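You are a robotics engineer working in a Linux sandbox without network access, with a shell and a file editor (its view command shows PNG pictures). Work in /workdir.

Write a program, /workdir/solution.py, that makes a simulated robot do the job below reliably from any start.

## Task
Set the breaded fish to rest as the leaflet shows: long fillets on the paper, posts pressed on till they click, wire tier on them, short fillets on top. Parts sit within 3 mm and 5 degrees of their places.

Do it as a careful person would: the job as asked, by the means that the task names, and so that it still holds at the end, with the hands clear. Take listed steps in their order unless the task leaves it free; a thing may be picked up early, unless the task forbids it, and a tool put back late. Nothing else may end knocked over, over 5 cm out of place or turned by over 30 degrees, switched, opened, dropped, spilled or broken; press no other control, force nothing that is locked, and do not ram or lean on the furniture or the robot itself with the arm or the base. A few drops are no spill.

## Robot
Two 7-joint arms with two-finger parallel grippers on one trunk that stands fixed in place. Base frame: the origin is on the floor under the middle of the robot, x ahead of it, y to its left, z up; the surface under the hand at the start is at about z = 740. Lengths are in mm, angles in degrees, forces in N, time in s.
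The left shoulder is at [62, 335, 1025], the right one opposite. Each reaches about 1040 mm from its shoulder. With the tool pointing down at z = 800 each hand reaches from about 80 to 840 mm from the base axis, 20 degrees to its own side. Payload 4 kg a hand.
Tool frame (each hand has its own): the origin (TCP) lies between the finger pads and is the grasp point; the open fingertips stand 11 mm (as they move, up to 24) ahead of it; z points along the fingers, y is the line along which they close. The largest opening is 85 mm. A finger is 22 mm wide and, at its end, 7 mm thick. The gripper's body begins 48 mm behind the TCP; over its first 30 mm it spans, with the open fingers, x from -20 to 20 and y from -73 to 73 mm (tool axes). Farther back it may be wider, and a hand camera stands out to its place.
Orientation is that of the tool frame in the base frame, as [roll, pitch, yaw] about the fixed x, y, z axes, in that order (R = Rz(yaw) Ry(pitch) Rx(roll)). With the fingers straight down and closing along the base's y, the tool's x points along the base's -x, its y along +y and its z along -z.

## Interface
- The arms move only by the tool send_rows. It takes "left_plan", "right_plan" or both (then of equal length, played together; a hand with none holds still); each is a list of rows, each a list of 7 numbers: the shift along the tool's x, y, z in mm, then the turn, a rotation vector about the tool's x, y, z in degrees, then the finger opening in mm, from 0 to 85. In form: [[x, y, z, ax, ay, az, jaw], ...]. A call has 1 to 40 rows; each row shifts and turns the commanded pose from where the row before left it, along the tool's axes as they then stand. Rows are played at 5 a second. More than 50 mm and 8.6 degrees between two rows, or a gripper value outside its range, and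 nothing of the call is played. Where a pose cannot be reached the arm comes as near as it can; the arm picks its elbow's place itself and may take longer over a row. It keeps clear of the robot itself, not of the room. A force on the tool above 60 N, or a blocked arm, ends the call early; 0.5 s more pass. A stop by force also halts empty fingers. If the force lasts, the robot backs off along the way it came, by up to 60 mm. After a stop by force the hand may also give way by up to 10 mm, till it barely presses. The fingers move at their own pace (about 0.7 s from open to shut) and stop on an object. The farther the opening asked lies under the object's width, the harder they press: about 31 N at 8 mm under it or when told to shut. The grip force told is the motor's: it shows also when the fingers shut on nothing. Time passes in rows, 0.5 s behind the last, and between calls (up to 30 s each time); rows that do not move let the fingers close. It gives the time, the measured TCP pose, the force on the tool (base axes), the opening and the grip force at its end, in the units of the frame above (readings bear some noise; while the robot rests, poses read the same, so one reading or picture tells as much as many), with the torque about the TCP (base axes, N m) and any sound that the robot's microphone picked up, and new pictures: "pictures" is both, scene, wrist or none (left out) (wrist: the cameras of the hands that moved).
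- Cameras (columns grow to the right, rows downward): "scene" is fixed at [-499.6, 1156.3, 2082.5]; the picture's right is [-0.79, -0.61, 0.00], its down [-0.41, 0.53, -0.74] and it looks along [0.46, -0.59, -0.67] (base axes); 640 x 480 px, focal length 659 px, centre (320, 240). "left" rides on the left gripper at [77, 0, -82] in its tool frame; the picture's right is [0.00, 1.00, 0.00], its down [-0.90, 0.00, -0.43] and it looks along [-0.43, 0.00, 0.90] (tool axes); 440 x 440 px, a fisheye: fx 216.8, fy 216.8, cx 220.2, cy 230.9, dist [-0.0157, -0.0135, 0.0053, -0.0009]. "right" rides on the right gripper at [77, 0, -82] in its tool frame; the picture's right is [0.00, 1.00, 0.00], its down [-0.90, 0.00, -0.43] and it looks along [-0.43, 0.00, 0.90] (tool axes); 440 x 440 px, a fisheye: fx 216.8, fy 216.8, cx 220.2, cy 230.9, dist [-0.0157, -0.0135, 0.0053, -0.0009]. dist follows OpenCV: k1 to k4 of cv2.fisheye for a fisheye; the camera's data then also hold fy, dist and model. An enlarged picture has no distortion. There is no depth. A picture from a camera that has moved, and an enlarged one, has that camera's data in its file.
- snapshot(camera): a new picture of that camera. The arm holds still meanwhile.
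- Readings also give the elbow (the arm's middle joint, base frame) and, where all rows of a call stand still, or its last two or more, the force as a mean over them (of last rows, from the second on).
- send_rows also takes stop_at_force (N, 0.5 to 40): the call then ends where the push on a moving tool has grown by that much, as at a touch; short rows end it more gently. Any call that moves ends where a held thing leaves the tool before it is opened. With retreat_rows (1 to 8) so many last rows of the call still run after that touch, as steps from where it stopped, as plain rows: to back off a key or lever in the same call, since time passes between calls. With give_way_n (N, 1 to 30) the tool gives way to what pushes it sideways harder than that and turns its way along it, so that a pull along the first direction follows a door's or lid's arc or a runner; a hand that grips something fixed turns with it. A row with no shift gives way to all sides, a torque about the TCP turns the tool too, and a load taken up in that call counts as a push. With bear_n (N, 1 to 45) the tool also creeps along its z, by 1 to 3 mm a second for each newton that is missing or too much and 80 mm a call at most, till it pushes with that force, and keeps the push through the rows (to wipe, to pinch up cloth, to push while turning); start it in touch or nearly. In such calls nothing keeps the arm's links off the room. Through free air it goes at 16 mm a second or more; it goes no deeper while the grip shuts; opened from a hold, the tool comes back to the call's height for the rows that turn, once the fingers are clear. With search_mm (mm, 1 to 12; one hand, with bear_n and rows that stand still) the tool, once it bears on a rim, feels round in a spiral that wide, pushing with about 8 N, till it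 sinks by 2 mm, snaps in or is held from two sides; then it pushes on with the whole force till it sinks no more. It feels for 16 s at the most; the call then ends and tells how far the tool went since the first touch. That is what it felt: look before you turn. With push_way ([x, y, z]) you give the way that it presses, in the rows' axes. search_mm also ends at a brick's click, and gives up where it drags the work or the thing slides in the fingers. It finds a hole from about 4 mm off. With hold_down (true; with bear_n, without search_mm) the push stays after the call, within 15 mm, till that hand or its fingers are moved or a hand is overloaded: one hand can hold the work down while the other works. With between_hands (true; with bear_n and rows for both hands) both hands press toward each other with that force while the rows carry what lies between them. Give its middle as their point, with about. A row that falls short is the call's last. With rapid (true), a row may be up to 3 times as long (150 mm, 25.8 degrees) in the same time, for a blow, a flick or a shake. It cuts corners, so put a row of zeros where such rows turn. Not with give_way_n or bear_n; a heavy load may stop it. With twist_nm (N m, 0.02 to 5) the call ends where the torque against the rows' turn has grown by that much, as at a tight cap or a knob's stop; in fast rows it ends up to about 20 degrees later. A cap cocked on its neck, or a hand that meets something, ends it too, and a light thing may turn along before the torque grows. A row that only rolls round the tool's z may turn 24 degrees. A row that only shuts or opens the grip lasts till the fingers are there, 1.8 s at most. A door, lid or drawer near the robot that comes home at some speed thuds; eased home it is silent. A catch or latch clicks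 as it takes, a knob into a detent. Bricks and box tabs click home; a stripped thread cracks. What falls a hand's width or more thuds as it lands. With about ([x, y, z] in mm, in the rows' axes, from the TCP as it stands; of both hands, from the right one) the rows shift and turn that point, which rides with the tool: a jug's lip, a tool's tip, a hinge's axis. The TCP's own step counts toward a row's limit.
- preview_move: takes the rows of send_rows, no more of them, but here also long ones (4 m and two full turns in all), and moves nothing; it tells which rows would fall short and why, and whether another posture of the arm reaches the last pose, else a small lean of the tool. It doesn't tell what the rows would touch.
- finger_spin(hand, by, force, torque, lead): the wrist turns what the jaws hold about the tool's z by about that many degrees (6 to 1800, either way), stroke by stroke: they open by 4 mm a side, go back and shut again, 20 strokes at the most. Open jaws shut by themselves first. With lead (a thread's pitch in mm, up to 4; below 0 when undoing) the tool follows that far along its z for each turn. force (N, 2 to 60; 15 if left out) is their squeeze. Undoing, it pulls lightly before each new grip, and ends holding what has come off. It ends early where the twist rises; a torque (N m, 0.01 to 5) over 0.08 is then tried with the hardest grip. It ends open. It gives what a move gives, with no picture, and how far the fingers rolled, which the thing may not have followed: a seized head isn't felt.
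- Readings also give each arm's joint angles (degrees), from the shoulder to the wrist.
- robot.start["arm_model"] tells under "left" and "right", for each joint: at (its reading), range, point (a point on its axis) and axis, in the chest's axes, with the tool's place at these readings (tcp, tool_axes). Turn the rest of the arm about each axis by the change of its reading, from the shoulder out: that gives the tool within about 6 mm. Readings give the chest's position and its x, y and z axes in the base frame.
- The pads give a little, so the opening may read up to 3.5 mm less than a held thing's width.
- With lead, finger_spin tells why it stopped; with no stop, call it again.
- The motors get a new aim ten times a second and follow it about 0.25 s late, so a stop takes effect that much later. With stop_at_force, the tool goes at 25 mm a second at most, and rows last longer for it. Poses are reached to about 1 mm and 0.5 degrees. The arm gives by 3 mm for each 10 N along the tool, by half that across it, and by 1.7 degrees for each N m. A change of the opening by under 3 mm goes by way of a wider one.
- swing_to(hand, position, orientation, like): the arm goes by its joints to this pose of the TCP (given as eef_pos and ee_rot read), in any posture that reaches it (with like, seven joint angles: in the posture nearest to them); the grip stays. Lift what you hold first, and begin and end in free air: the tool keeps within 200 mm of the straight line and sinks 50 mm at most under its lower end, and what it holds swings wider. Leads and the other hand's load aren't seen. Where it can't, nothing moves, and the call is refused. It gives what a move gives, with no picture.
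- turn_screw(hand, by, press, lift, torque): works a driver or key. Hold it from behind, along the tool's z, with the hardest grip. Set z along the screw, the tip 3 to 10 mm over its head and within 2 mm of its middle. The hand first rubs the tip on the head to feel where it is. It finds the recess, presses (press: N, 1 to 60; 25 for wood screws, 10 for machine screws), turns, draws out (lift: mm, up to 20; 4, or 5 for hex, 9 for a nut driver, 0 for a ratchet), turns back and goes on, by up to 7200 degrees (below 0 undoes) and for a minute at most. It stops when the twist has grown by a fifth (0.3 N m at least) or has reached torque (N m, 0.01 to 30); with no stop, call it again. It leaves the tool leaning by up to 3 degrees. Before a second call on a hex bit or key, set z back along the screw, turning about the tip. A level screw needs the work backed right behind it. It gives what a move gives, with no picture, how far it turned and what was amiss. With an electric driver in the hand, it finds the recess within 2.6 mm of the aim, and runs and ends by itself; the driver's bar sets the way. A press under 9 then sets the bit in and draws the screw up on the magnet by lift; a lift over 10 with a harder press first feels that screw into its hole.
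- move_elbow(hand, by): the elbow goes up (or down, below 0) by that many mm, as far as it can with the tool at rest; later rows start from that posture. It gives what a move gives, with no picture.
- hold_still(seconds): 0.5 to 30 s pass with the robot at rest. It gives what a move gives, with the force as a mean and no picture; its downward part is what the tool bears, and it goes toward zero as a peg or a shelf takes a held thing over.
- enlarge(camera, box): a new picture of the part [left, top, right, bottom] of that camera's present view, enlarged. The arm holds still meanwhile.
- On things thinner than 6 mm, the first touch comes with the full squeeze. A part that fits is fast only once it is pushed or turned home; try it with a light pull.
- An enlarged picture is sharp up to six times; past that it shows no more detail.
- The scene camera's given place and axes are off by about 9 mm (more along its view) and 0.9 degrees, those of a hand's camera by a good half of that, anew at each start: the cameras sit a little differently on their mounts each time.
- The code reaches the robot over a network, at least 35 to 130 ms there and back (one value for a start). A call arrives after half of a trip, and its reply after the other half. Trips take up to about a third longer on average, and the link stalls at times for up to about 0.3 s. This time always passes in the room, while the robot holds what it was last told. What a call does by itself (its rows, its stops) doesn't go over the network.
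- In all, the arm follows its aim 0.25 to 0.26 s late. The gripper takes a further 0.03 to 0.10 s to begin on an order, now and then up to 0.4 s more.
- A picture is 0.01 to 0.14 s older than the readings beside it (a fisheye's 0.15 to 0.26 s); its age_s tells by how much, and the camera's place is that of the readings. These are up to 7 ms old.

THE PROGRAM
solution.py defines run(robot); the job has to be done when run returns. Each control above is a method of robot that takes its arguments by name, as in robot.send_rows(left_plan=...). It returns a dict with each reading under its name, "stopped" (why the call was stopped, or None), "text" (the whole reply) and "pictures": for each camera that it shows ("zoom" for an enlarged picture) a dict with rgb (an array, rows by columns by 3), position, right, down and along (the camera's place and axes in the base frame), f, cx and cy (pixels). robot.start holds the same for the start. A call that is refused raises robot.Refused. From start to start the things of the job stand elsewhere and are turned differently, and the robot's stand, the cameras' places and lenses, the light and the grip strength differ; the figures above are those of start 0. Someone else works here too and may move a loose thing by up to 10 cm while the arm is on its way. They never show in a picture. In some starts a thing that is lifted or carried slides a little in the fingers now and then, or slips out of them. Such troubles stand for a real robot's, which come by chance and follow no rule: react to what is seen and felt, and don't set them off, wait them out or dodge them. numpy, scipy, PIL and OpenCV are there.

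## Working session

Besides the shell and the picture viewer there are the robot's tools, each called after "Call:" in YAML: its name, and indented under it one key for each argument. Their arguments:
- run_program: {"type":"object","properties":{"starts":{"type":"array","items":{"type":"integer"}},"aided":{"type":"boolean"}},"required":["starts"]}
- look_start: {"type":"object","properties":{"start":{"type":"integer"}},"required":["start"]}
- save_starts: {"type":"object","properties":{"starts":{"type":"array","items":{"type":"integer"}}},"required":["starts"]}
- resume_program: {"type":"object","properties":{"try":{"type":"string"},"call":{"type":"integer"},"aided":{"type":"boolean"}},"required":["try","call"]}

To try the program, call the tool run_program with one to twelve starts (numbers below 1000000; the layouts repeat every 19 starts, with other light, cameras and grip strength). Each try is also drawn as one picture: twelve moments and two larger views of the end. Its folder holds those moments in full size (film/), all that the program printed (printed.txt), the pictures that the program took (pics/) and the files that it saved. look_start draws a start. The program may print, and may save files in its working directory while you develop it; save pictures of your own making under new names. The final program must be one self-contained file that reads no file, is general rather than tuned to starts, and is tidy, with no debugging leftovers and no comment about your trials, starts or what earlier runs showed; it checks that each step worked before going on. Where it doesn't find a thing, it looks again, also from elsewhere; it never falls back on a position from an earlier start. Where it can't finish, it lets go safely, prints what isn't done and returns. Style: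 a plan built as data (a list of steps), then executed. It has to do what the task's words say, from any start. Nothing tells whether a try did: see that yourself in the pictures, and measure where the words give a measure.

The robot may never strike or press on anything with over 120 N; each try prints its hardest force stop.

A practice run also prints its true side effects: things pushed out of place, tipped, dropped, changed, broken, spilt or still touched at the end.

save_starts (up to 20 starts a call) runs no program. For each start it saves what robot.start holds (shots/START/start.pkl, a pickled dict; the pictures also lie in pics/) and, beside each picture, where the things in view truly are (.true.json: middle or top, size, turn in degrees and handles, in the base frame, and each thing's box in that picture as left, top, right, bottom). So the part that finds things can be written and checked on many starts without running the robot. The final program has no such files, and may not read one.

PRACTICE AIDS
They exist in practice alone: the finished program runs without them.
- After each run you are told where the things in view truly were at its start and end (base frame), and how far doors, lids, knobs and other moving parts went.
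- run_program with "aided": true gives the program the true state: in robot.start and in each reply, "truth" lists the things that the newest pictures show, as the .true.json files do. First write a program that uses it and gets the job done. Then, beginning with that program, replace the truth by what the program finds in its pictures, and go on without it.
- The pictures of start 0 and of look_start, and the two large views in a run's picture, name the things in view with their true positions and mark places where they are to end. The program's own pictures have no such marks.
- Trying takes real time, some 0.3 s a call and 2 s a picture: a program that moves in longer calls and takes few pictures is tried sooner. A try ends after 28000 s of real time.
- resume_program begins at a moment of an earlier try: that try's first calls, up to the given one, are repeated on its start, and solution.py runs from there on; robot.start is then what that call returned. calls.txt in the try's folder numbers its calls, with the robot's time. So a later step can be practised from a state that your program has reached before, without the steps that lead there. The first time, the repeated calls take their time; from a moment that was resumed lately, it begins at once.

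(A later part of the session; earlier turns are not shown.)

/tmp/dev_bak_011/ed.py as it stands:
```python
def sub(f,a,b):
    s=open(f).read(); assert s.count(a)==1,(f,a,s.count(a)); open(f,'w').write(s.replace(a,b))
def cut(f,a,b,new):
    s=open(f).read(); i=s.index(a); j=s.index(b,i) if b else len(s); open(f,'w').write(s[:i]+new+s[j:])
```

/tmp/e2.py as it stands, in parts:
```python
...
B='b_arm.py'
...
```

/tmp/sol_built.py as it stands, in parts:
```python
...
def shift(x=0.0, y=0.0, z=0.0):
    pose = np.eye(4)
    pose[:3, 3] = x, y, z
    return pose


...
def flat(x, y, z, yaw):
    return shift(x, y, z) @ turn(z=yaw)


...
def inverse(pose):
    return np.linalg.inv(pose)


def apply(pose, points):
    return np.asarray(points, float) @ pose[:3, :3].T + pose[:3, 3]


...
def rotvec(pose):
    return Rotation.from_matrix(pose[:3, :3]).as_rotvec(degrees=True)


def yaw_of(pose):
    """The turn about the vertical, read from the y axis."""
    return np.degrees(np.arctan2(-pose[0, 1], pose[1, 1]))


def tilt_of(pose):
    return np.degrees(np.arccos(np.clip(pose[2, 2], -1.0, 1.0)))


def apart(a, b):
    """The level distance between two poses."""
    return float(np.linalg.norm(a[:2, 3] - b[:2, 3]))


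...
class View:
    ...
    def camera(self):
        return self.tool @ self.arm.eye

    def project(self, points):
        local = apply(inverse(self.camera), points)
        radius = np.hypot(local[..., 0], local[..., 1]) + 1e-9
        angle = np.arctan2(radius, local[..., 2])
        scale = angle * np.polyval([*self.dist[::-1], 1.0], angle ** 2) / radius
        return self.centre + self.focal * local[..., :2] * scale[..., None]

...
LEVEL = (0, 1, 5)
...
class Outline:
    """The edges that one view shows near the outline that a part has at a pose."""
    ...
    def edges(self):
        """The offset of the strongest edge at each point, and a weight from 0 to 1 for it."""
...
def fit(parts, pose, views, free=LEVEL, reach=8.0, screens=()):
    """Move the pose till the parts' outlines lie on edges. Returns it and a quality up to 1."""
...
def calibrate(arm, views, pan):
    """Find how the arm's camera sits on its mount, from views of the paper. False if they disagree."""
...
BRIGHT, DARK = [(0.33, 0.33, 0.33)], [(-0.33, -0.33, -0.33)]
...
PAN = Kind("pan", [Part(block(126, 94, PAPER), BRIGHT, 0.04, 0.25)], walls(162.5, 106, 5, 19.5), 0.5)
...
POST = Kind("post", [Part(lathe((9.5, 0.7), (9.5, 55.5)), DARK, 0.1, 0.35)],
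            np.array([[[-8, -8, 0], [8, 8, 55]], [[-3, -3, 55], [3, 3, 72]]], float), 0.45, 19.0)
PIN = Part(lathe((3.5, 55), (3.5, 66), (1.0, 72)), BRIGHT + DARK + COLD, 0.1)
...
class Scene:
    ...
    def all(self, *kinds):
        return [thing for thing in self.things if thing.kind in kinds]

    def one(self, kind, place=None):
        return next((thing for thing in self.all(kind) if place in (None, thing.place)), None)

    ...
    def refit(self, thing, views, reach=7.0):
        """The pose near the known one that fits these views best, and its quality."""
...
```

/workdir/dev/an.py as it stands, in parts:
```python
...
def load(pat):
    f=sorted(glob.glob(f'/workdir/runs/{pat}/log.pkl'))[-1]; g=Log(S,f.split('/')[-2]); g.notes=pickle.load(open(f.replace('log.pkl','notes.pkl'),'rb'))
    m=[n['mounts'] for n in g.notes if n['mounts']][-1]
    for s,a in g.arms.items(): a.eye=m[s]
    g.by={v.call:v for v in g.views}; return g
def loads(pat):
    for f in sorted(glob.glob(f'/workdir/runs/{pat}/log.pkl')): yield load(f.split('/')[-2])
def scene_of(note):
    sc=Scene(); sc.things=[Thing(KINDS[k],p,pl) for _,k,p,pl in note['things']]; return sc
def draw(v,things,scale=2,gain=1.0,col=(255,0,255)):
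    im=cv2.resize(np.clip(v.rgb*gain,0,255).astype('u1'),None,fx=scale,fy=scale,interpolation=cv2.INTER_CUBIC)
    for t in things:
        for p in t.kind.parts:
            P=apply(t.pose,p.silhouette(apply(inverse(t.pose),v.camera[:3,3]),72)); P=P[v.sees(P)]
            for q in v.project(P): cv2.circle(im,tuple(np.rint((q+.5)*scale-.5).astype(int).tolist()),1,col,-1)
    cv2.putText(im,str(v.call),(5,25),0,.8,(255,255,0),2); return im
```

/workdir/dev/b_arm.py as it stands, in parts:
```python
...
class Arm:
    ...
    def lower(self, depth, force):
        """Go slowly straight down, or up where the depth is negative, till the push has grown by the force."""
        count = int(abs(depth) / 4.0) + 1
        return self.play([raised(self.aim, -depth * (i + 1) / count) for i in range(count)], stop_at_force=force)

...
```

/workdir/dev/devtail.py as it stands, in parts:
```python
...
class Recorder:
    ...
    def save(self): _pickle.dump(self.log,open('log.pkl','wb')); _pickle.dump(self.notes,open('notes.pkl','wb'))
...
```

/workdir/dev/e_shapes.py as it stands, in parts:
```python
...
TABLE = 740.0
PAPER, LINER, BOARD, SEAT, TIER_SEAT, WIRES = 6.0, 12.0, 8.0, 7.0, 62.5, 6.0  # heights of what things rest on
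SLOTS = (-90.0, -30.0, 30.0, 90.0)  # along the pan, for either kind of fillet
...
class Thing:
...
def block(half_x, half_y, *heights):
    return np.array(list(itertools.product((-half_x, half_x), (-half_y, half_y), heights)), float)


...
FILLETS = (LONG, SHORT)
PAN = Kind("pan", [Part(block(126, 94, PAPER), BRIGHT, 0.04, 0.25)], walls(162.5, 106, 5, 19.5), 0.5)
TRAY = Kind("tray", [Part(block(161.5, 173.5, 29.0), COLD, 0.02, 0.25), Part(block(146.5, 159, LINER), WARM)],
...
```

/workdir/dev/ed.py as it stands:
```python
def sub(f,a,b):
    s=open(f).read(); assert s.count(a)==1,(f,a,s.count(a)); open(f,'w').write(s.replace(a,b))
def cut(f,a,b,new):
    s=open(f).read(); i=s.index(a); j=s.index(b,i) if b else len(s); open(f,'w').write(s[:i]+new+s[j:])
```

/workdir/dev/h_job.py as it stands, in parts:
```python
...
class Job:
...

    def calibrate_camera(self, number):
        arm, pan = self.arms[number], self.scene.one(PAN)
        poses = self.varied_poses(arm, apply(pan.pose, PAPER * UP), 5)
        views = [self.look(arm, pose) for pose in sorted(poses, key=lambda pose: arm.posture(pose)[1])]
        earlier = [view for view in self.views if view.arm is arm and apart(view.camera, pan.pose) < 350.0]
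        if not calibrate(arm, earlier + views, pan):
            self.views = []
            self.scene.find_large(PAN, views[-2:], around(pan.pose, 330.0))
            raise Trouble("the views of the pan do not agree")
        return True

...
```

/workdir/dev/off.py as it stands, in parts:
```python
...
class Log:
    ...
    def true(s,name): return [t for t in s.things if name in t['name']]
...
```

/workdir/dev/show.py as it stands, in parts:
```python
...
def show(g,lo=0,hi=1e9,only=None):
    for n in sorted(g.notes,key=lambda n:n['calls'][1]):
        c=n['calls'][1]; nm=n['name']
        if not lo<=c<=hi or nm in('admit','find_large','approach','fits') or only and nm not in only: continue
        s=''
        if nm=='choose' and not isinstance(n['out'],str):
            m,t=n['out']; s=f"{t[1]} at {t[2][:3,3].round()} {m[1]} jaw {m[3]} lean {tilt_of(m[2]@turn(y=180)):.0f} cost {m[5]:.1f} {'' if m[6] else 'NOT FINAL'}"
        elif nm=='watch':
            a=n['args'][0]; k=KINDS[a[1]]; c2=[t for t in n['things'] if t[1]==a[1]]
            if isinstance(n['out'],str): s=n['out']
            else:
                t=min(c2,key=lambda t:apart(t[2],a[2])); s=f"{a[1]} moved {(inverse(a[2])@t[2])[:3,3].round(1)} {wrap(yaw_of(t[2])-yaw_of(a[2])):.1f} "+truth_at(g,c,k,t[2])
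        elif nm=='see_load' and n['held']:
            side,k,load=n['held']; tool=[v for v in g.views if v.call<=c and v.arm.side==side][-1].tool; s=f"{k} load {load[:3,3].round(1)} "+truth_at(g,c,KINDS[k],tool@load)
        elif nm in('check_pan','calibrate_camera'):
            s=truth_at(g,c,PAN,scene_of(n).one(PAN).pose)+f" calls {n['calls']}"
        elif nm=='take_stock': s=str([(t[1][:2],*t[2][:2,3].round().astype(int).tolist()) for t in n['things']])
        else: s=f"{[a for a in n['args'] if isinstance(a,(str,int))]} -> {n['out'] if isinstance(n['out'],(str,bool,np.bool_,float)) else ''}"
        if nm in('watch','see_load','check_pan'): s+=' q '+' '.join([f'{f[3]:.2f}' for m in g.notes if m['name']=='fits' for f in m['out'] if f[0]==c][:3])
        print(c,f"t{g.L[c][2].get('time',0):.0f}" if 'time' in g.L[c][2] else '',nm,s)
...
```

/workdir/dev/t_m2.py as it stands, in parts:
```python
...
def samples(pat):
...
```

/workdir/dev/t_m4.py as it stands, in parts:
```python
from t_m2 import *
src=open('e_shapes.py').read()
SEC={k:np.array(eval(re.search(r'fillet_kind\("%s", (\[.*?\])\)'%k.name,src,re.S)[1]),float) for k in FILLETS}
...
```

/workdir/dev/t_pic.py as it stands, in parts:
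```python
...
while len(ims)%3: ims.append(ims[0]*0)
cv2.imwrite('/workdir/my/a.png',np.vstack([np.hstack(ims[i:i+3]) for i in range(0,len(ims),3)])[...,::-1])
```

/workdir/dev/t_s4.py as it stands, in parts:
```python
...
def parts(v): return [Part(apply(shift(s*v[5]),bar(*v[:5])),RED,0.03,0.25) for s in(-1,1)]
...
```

```bash
cd /workdir/dev; export OMP_NUM_THREADS=1 OPENBLAS_NUM_THREADS=1; cat > t_m6.py <<'E'
from t_m2 import *
R=[]
for g in loads('014*'):
    if g.n==74: continue
    n=[n for n in g.notes if n['name']=='calibrate_camera'][-1]; pan=scene_of(n).one(PAN); 
    t=g.true('pan')[0]; PT=flat(*t['centre'][:2],740,t['yaw']); d=inverse(PT)@pan.pose; print(g.name,d[:2,3],round(yaw_of(d),2))
    for v in g.views:
        c=apply(inverse(pan.pose),v.camera[:3,3])
        if np.hypot(*c[:2])>260: continue
        o=Outline(v,PAN.parts[0],pan.pose,3.0,[pan]); off,w=o.edges(); P=o.points
        tier=[x for x in v.truth if 'tier' in x['name']]; tier=bool(tier and tier[0]['centre'][2]>800)
        for ax,half in ((0,126),(1,94)):
            for s in (1,-1):
                m=(np.abs(P[:,ax]*s-half)<.5)&(w>.5)
                if m.sum()>5: R.append((ax,s,np.median(off[m]),(half-c[ax]*s)/c[2],c[2],tier,g.n,np.linalg.norm(P[m]-c,axis=1).mean()))
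R=np.array(R); np.save('/tmp/R6.npy',R)
for tier in (0,1):
  for ax in (0,1):
    for s in (1,-1):
        A=R[(R[:,0]==ax)&(R[:,1]==s)&(R[:,5]==tier)]
        print('tier',tier,'ax',ax,s,len(A),' | '.join(f"{lo}: {B[:,2].mean():.2f}±{B[:,2].std():.2f} ({len(B)})" for lo,hi in ((-2,-.2),(-.2,.1),(.1,.4),(.4,.7),(.7,1.),(1.,3)) for B in [A[(A[:,3]>lo)&(A[:,3]<=hi)]] if len(B)))
for n in np.unique(R[:,6]): print(n,R[R[:,6]==n][:,2].mean())
E
timeout 570 python3 -u t_m6.py
```

```text
014_start51 [-0.48  0.07] 0.28
014_start57 [-0.16  0.04] -0.01
014_start58 [-0.26 -0.57] 0.08
014_start59 [-0.12 -0.21] -0.01
014_start65 [0.19 0.07] -0.12
tier 0 ax 0 1 189 -2: -0.08±0.37 (10) | -0.2: -0.50±0.43 (13) | 0.1: -0.25±0.37 (55) | 0.4: -0.11±0.33 (49) | 0.7: -0.06±0.38 (36) | 1.0: 0.21±0.37 (26)
tier 0 ax 0 -1 186 -2: -0.26±0.65 (15) | -0.2: -0.22±0.30 (17) | 0.1: -0.23±0.65 (43) | 0.4: -0.04±0.37 (53) | 0.7: 0.11±0.29 (30) | 1.0: 0.33±0.68 (28)
tier 0 ax 1 1 178 -2: -0.25±0.77 (6) | -0.2: -0.11±0.51 (26) | 0.1: 0.00±0.40 (67) | 0.4: -0.11±0.36 (24) | 0.7: -0.12±0.34 (39) | 1.0: -0.02±0.27 (16)
tier 0 ax 1 -1 183 -2: -0.32±0.50 (10) | -0.2: -0.36±0.64 (40) | 0.1: 0.04±0.63 (58) | 0.4: 0.28±0.67 (38) | 0.7: 0.12±0.39 (23) | 1.0: 0.15±0.29 (14)
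tier 1 ax 0 1 130 -0.2: -0.44±0.21 (9) | 0.1: -0.10±0.47 (35) | 0.4: -0.08±0.41 (37) | 0.7: 0.25±0.28 (27) | 1.0: 0.15±0.33 (22)
tier 1 ax 0 -1 127 -2: 2.45±0.00 (1) | -0.2: -0.39±0.40 (17) | 0.1: 0.04±0.29 (42) | 0.4: -0.03±0.36 (29) | 0.7: 0.12±0.65 (34) | 1.0: 0.59±0.34 (4)
tier 1 ax 1 1 117 -2: 0.22±0.28 (3) | -0.2: 0.12±0.36 (23) | 0.1: 0.81±1.32 (37) | 0.4: -0.30±0.99 (14) | 0.7: 0.50±1.11 (38) | 1.0: -0.49±0.12 (2)
tier 1 ax 1 -1 130 -0.2: -0.18±0.39 (63) | 0.1: 0.16±1.44 (22) | 0.4: 0.14±1.22 (19) | 0.7: 0.69±0.96 (23) | 1.0: 0.33±1.33 (3)
51.0 0.17989376808720406
57.0 -0.019280458049791428
58.0 -0.12561309382989097
59.0 0.06711851171750038
65.0 -0.034627719330490164
```

```bash
cd /workdir/dev; export OMP_NUM_THREADS=1 OPENBLAS_NUM_THREADS=1; python3 - <<'E'
from ed import *
sub('e_shapes.py','6.0, 12.0, 8.0, 7.0, 62.5, 6.0','6.4, 12.0, 8.0, 7.0, 62.5, 6.0')
sub('e_shapes.py','block(126, 94, PAPER)','block(125.8, 93.9, PAPER)')
E
cat > t_m7.py <<'E'
from t_m2 import *
import copy
D={}
for g,n,v,k,P in samples('014*'): D.setdefault(g.name,(g,[]))[1].append((v,k,P+shift(z=.4*(P[2,3]==746))-np.eye(4),scene_of(n).screens))
for name,(g,SS) in D.items():
    if g.n==74: continue
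    notes=[n for n in g.notes if n['name']=='calibrate_camera']; first=[n for n in g.notes if n['name']=='find_fixtures'][0]
    t=g.true('pan')[0]; PT=flat(*t['centre'][:2],740,t['yaw']); tc=[n for n in g.notes if n['name']=='seat_tier'][0]['calls'][0]
    for side,n in zip(('right','left'),notes):
        a=g.arms[side]; e0=a.eye.copy()
        def err():
            R=[]
            for v,k,P,scr in SS:
                if v.arm is a:
                    p,q=fit(k.parts,P,[v],LEVEL,3.0,scr); R.append(v.tool[:3,:3].T@(p-P)[:3,3])
            return (f"n{len(R)} mean {np.mean(R,0)[:2]} rms {np.sqrt(np.mean(np.square(R),0))[:2]}" if R else '')
        print(name,side,'run   ',err())
        for nm,hi in (('calib',n['calls'][1]),('all  ',tc)):
            pan=Thing(PAN,scene_of(n).one(PAN).pose); a.eye=first['mounts'][side].copy()
            V=[v for v in g.views if v.arm is a and v.call<=hi and apart(v.camera,pan.pose)<(350 if v.call<=n['calls'][1] else 200)]
            ok=calibrate(a,V,pan); d=inverse(PT)@pan.pose; m=inverse(e0)@a.eye
            print('      ',nm,len(V),ok,'pan',d[:2,3],round(yaw_of(d),2),'mount',m[:3,3],rotvec(m),err())
E
timeout 570 python3 -u t_m7.py
```

```text
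014_start51 right run    n24 mean [ 0.45 -0.39] rms [0.71 0.63]
       calib 5 True pan [-0.47  0.05] 0.45 mount [0.08 0.42 0.17] [ 0.05 -0.01 -0.02] n24 mean [ 0.22 -0.34] rms [0.6 0.6]
       all   19 True pan [-0.44  0.22] 0.42 mount [0.74 0.09 1.  ] [ 0.01 -0.14 -0.02] n24 mean [ 0.38 -0.12] rms [0.67 0.48]
014_start51 left run    
       calib 9 True pan [-0.46  0.09] 0.29 mount [-0.13  0.29 -0.3 ] [ 0.02  0.02 -0.  ] 
       all   16 True pan [-0.44  0.14] 0.32 mount [-0.58 -0.05 -0.33] [-0.03  0.08 -0.02] 
014_start57 right run    n40 mean [ 0.16 -0.43] rms [0.47 0.61]
       calib 7 True pan [-0.22 -0.05] 0.04 mount [-0.01  0.39 -0.33] [0.06 0.   0.02] n40 mean [ 0.04 -0.42] rms [0.41 0.6 ]
       all   28 True pan [-0.22 -0.06] 0.04 mount [ 0.31  0.24 -0.35] [ 0.05 -0.07  0.04] n40 mean [ 0.19 -0.33] rms [0.46 0.55]
014_start57 left run    
       calib 9 True pan [-0.18 -0.01] -0.01 mount [-0.06  0.44 -0.3 ] [0.04 0.01 0.01] 
       all   13 True pan [-0.16 -0.08] -0.01 mount [-0.23  0.13 -0.34] [0.   0.03 0.02] 
014_start58 right run    n7 mean [-0.84  0.33] rms [0.94 0.64]
       calib 5 True pan [-0.16 -0.3 ] -0.12 mount [ 0.14  0.15 -0.01] [ 0.   -0.03 -0.03] n7 mean [-0.97  0.38] rms [1.05 0.66]
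       all   18 True pan [-0.22 -0.16] 0.1 mount [-0.69 -0.97 -2.07] [-0.16  0.08 -0.19] n7 mean [ 0.29 -0.23] rms [0.47 0.59]
014_start58 left run    n11 mean [0.05 0.41] rms [0.5 0.6]
       calib 9 True pan [-0.32 -0.57] 0.08 mount [ 0.08  0.33 -0.17] [ 0.03 -0.01 -0.01] n11 mean [-0.12  0.45] rms [0.51 0.62]
       all   26 True pan [-0.28 -0.44] 0.04 mount [ 0.25  0.56 -0.7 ] [ 0.07 -0.05 -0.  ] n11 mean [-0.09  0.51] rms [0.47 0.66]
014_start59 right run    n45 mean [0.19 0.03] rms [0.5  0.46]
       calib 7 True pan [-0.27 -0.4 ] 0.07 mount [ 0.08  0.27 -0.21] [ 0.   -0.01  0.04] n45 mean [-0.04  0.08] rms [0.46 0.48]
       all   31 True pan [-0.25 -0.09] 0.04 mount [-0.16  0.01 -0.35] [-0.02 -0.    0.1 ] n45 mean [ 0.16 -0.14] rms [0.48 0.48]
014_start59 left run    n1 mean [-0.07  0.41] rms [0.07 0.41]
       calib 9 True pan [-0.22 -0.28] -0.01 mount [-0.05  0.28 -0.24] [0.02 0.01 0.01] n1 mean [-0.3   0.38] rms [0.3  0.38]
       all   16 True pan [-0.36 -0.31] 0.02 mount [-0.22  0.33 -0.46] [ 0.05  0.02 -0.01] n1 mean [-0.24  0.26] rms [0.24 0.26]
014_start65 right run    n15 mean [0.01 0.15] rms [0.46 0.48]
       calib 5 True pan [ 0.06 -0.1 ] -0.18 mount [0.04 0.33 0.09] [ 0.03 -0.01 -0.1 ] n15 mean [-0.24  0.12] rms [0.5  0.47]
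       all   15 True pan [0.02 0.22] -0.08 mount [ 0.07 -0.08 -1.06] [-0.03 -0.02 -0.24] n15 mean [0.27 0.03] rms [0.59 0.48]
014_start65 left run    n17 mean [-0.12  0.19] rms [0.63 0.44]
       calib 9 True pan [0.13 0.05] -0.13 mount [-0.07  0.24 -0.3 ] [ 0.02  0.01 -0.  ] n17 mean [-0.26  0.14] rms [0.66 0.43]
       all   26 True pan [0.05 0.  ] -0.11 mount [-0.13 -0.23 -0.02] [-0.04  0.   -0.06] n17 mean [-0.03  0.06] rms [0.63 0.41]
```

```bash
cd /workdir/dev; export OMP_NUM_THREADS=1 OPENBLAS_NUM_THREADS=1; cat > t_l2.py <<'E'
from show import *
g=load('014_start74')
print([t for t in g.by[81].truth if 'post' in t['name']])
for n in g.notes:
    if n['name']=='take_stock':
        P=[t for t in n['things'] if t[1]=='post' and abs(t[2][0,3]-528)<25 and t[2][1,3]>200]
        print(n['calls'],[(t[2][:3,3],t[2][:3,2],apply(t[2],[0,0,36])) for t in P])
V=[v for v in g.views if apart(v.camera,shift(529,227))<170 and v.call<230]; print([v.call for v in V])
n=[n for n in g.notes if n['name']=='take_stock' and n['calls'][1]==225][0]; sc=scene_of(n); T=[t for t in sc.all(POST) if tilt_of(t.pose)>20]
ims=[]
for v in V[:15]:
    im=draw(v,T,5,1.6); c=(v.project(np.array([529,227,762.]))*5).astype(int); im=cv2.copyMakeBorder(im,200,200,200,200,0)[c[1]:c[1]+400,c[0]:c[0]+400].copy(); cv2.putText(im,str(v.call),(5,25),0,.8,(255,255,0),2); ims.append(im)
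while len(ims)%5: ims.append(ims[0]*0)
cv2.imwrite('/workdir/my/a.png',np.vstack([np.hstack(ims[i:i+5]) for i in range(0,len(ims),5)])[...,::-1])
for g in loads('014*'):
    print(g.name,[(i,r['stopped'][:30]) for i,(n,k,r,t) in enumerate(g.L) if k.get('stop_at_force')==5.0 and r['stopped']])
E
timeout 570 python3 -u t_l2.py
```

```text
[{'name': 'rack post', 'centre': [383.0, 59.0, 776.0], 'size': [19.0, 19.0, 72.0], 'yaw': -120.0, 'tilt': 0, 'foot_top_z': [740.0, 812.0]}, {'name': 'rack post', 'centre': [735.0, 222.0, 776.0], 'size': [19.0, 19.0, 72.0], 'yaw': 13.0, 'tilt': 0, 'foot_top_z': [740.0, 812.0]}, {'name': 'rack post', 'centre': [722.0, -13.0, 776.0], 'size': [19.0, 19.0, 72.0], 'yaw': -47.0, 'tilt': 0, 'foot_top_z': [740.0, 812.0]}, {'name': 'rack post', 'centre': [530.0, 228.0, 763.0], 'size': [19.0, 19.0, 72.0], 'yaw': -18.0, 'tilt': 67, 'foot_top_z': [736.0, 789.0]}]
(46, 46) [(array([526.3 , 260.02, 748.06]), array([ 0.08, -0.92,  0.38]), array([529.34, 226.83, 761.66]))]
(102, 102) []
(146, 146) [(array([525.86, 262.41, 748.61]), array([ 0.12, -0.96,  0.26]), array([530.09, 227.87, 757.82]))]
(180, 180) []
(225, 225) [(array([525.93, 262.35, 749.78]), array([ 0.12, -0.96,  0.26]), array([530.15, 227.86, 759.2 ]))]
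(394, 394) []
(439, 439) [(array([525.76, 262.26, 749.33]), array([ 0.12, -0.96,  0.25]), array([530.07, 227.69, 758.43]))]
(461, 461) []
(508, 508) [(array([525.87, 262.54, 748.08]), array([ 0.12, -0.96,  0.26]), array([530.25, 228.04, 757.39]))]
(531, 531) []
(577, 577) [(array([525.51, 262.31, 748.22]), array([ 0.13, -0.95,  0.27]), array([530.06, 227.94, 757.93]))]
(600, 600) []
(646, 646) [(array([526.01, 262.37, 748.65]), array([ 0.11, -0.96,  0.26]), array([529.99, 227.88, 758.17]))]
(670, 670) [(array([525.94, 261.11, 747.53]), array([ 0.1 , -0.91,  0.4 ]), array([529.69, 228.34, 761.94]))]
(694, 694) []
(740, 740) []
(763, 763) [(array([525.88, 261.17, 747.31]), array([ 0.1 , -0.91,  0.4 ]), array([529.44, 228.43, 761.86]))]
[18, 29, 31, 33, 46, 58, 60, 68, 96, 132, 134, 138, 174, 211, 213, 217]
014_start51 []
014_start57 []
014_start58 []
014_start59 []
014_start65 [(342, 'stopped in row 9 (left hand): ')]
014_start74 [(75, 'stopped in row 9 (right hand):'), (154, 'stopped in row 8 (right hand):')]
```

View /workdir/my/a.png

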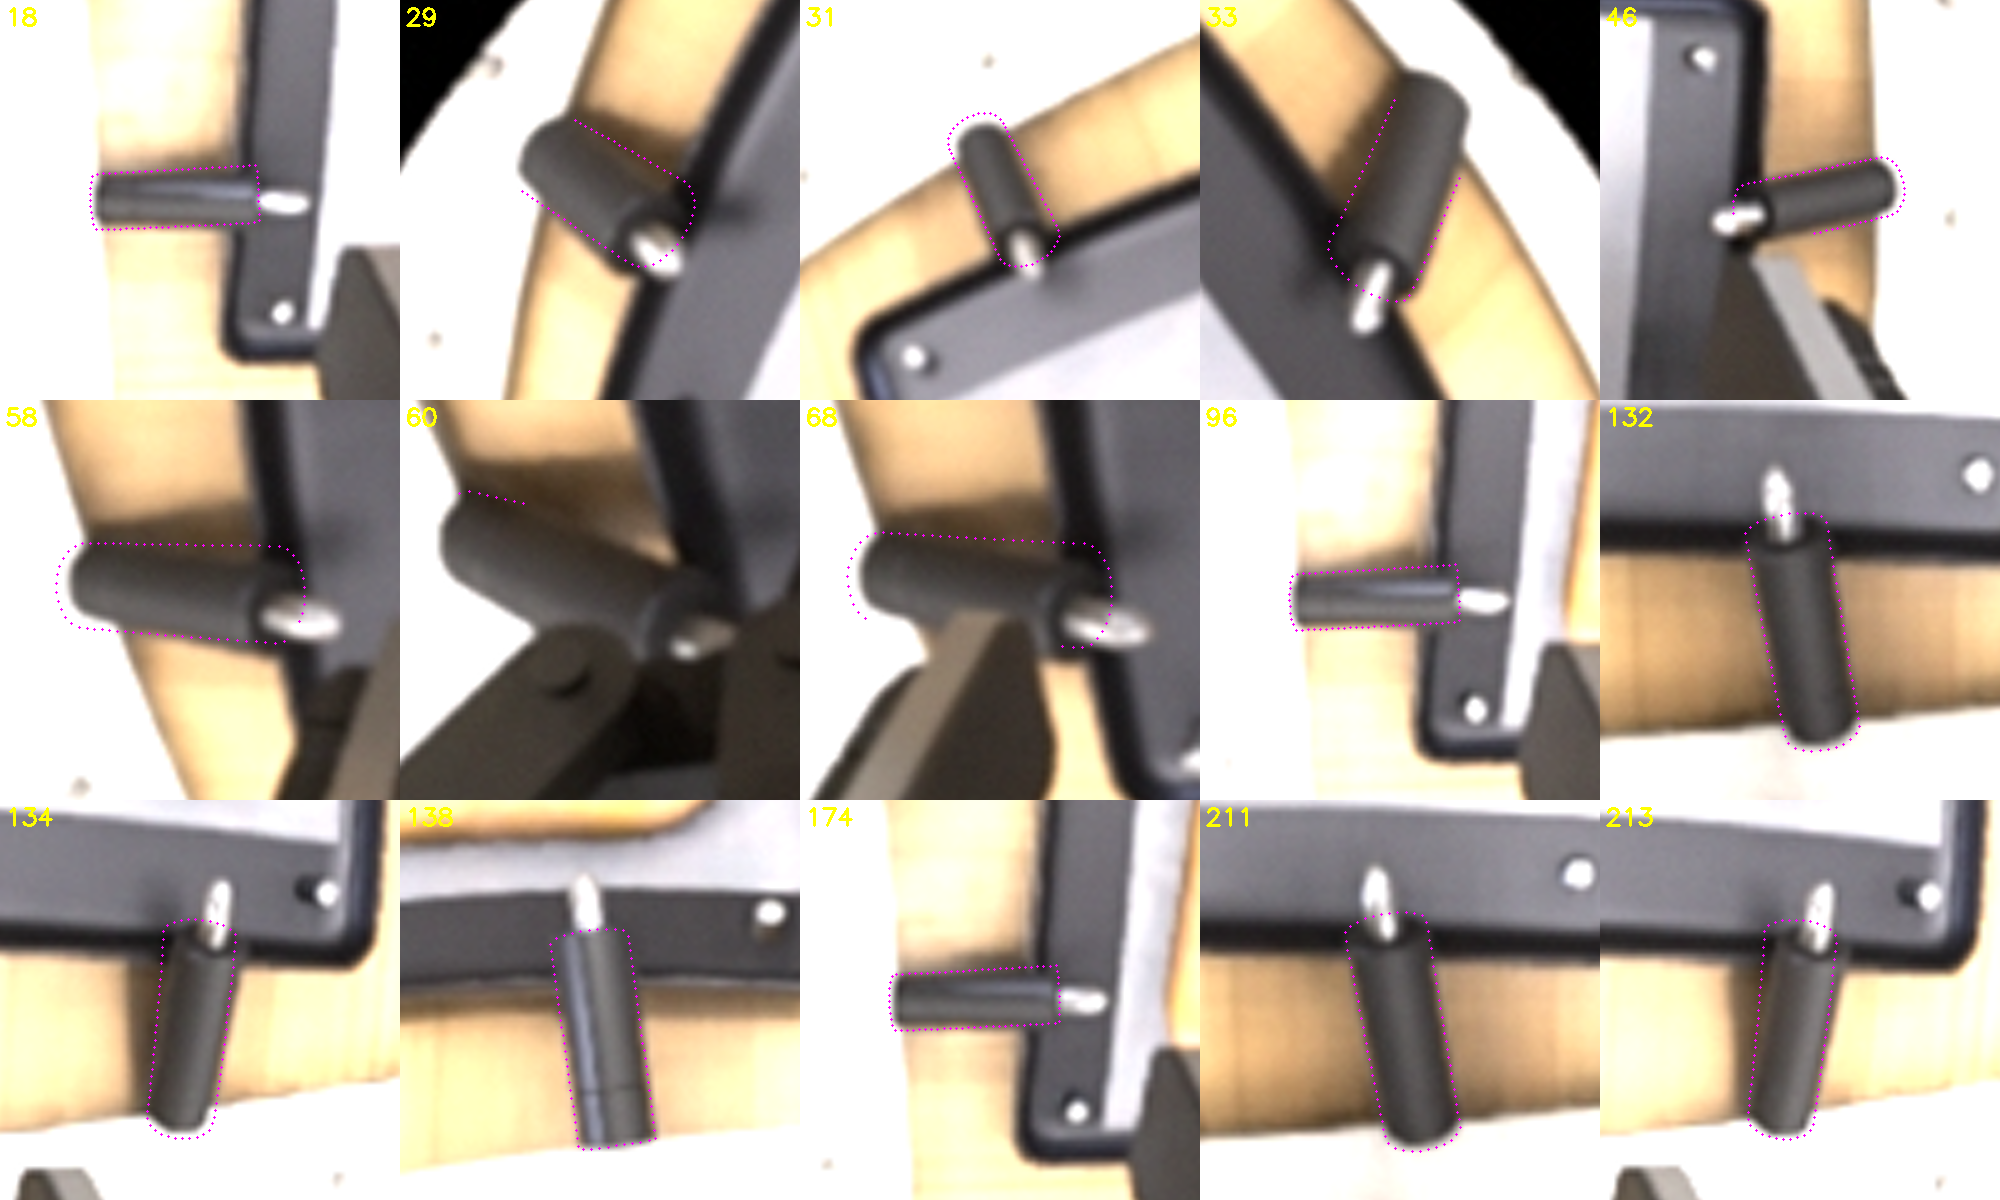

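```bash
cd /workdir/dev; export OMP_NUM_THREADS=1 OPENBLAS_NUM_THREADS=1; cat > t_l3.py <<'E'
from show import *
g=load('014_start74')
n=[n for n in g.notes if n['name']=='take_stock' and n['calls'][1]==225][0]; sc=scene_of(n); T=[t for t in sc.all(POST) if tilt_of(t.pose)>20][0]
def rep(p,q): return f"mid {apply(p,[0,0,36])} tilt {tilt_of(p):.1f} az {np.degrees(np.arctan2(p[1,2],p[0,2])):.1f} q {q:.2f}"
for calls in ([29,31,33,46],[18,31,33],[29,33],[132,134,138,96],[31,138],[18,138],[58,138,31],[138],[31]):
    V=[g.by[c] for c in calls]; t=Thing(POST,T.pose)
    for i in range(2):
        t.pose,q=sc.refit(t,V); print(calls,rep(t.pose,q))
    p,q=fit(POST.parts,t.pose,V,(0,1,2,3,4),3.0); print('    body only',rep(p,q))
    p,q=fit(POST.parts+[replace(PIN,tones=BRIGHT)],T.pose,V,(0,1,2,3,4),7.0); print('    bright pin',rep(p,q))
E
timeout 570 python3 -u t_l3.py
```

```text
[29, 31, 33, 46] mid [529.49 225.96 761.85] tilt 67.5 az -84.6 q 0.64
[29, 31, 33, 46] mid [529.5  226.   761.82] tilt 67.4 az -84.6 q 0.64
    body only mid [529.59 224.24 761.71] tilt 71.8 az -84.9 q 0.50
    bright pin mid [529.49 225.96 761.85] tilt 67.5 az -84.6 q 0.64
[18, 31, 33] mid [529.42 225.83 761.57] tilt 67.6 az -84.8 q 0.61
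[18, 31, 33] mid [529.36 226.28 761.28] tilt 67.1 az -84.7 q 0.62
    body only mid [529.36 227.47 760.33] tilt 67.6 az -84.3 q 0.50
    bright pin mid [529.4  226.06 761.43] tilt 67.5 az -84.8 q 0.61
[29, 33] mid [532.99 227.69 754.24] tilt 63.9 az -83.0 q 0.57
[29, 33] mid [533.05 227.57 754.11] tilt 63.5 az -83.2 q 0.57
    body only mid [534.99 224.46 755.16] tilt 66.4 az -78.7 q 0.41
    bright pin mid [528.65 225.82 760.85] tilt 65.1 az -82.7 q 0.67
[132, 134, 138, 96] mid [529.69 228.12 762.15] tilt 66.7 az -84.0 q 0.62
[132, 134, 138, 96] mid [529.69 228.15 762.12] tilt 66.6 az -84.0 q 0.62
    body only mid [529.56 228.36 761.78] tilt 66.8 az -84.2 q 0.55
    bright pin mid [529.69 228.13 762.14] tilt 66.7 az -84.0 q 0.62
[31, 138] mid [529.37 227.08 760.  ] tilt 68.3 az -84.8 q 0.58
[31, 138] mid [529.4  226.92 760.34] tilt 68.0 az -84.8 q 0.58
    body only mid [529.28 228.   758.93] tilt 68.5 az -84.7 q 0.54
    bright pin mid [529.37 227.06 760.04] tilt 68.3 az -84.8 q 0.59
[18, 138] mid [529.45 228.11 762.26] tilt 65.9 az -84.6 q 0.59
[18, 138] mid [529.44 228.11 762.24] tilt 66.0 az -84.6 q 0.59
    body only mid [529.59 228.47 762.26] tilt 64.6 az -83.9 q 0.54
    bright pin mid [529.45 228.11 762.26] tilt 65.9 az -84.6 q 0.59
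[58, 138, 31] mid [529.5  226.11 761.9 ] tilt 67.7 az -85.0 q 0.60
[58, 138, 31] mid [529.5  226.16 761.87] tilt 67.6 az -85.0 q 0.61
    body only mid [529.43 227.84 760.9 ] tilt 66.6 az -84.2 q 0.54
    bright pin mid [529.5  226.11 761.9 ] tilt 67.7 az -85.0 q 0.60
[138] mid [529.2  230.67 766.13] tilt 70.6 az -83.4 q 0.58
[138] mid [529.36 229.67 763.15] tilt 76.7 az -83.4 q 0.57
    body only mid [529.02 230.88 766.27] tilt 74.9 az -83.7 q 0.58
    bright pin mid [529.2  230.67 766.13] tilt 70.6 az -83.4 q 0.58
[31] mid [529.41 225.41 761.43] tilt 69.4 az -85.5 q 0.58
[31] mid [529.72 224.51 763.24] tilt 68.6 az -85.3 q 0.59
    body only mid [530.11 221.19 763.46] tilt 75.5 az -85.6 q 0.52
    bright pin mid [529.41 225.42 761.42] tilt 69.4 az -85.5 q 0.58
```

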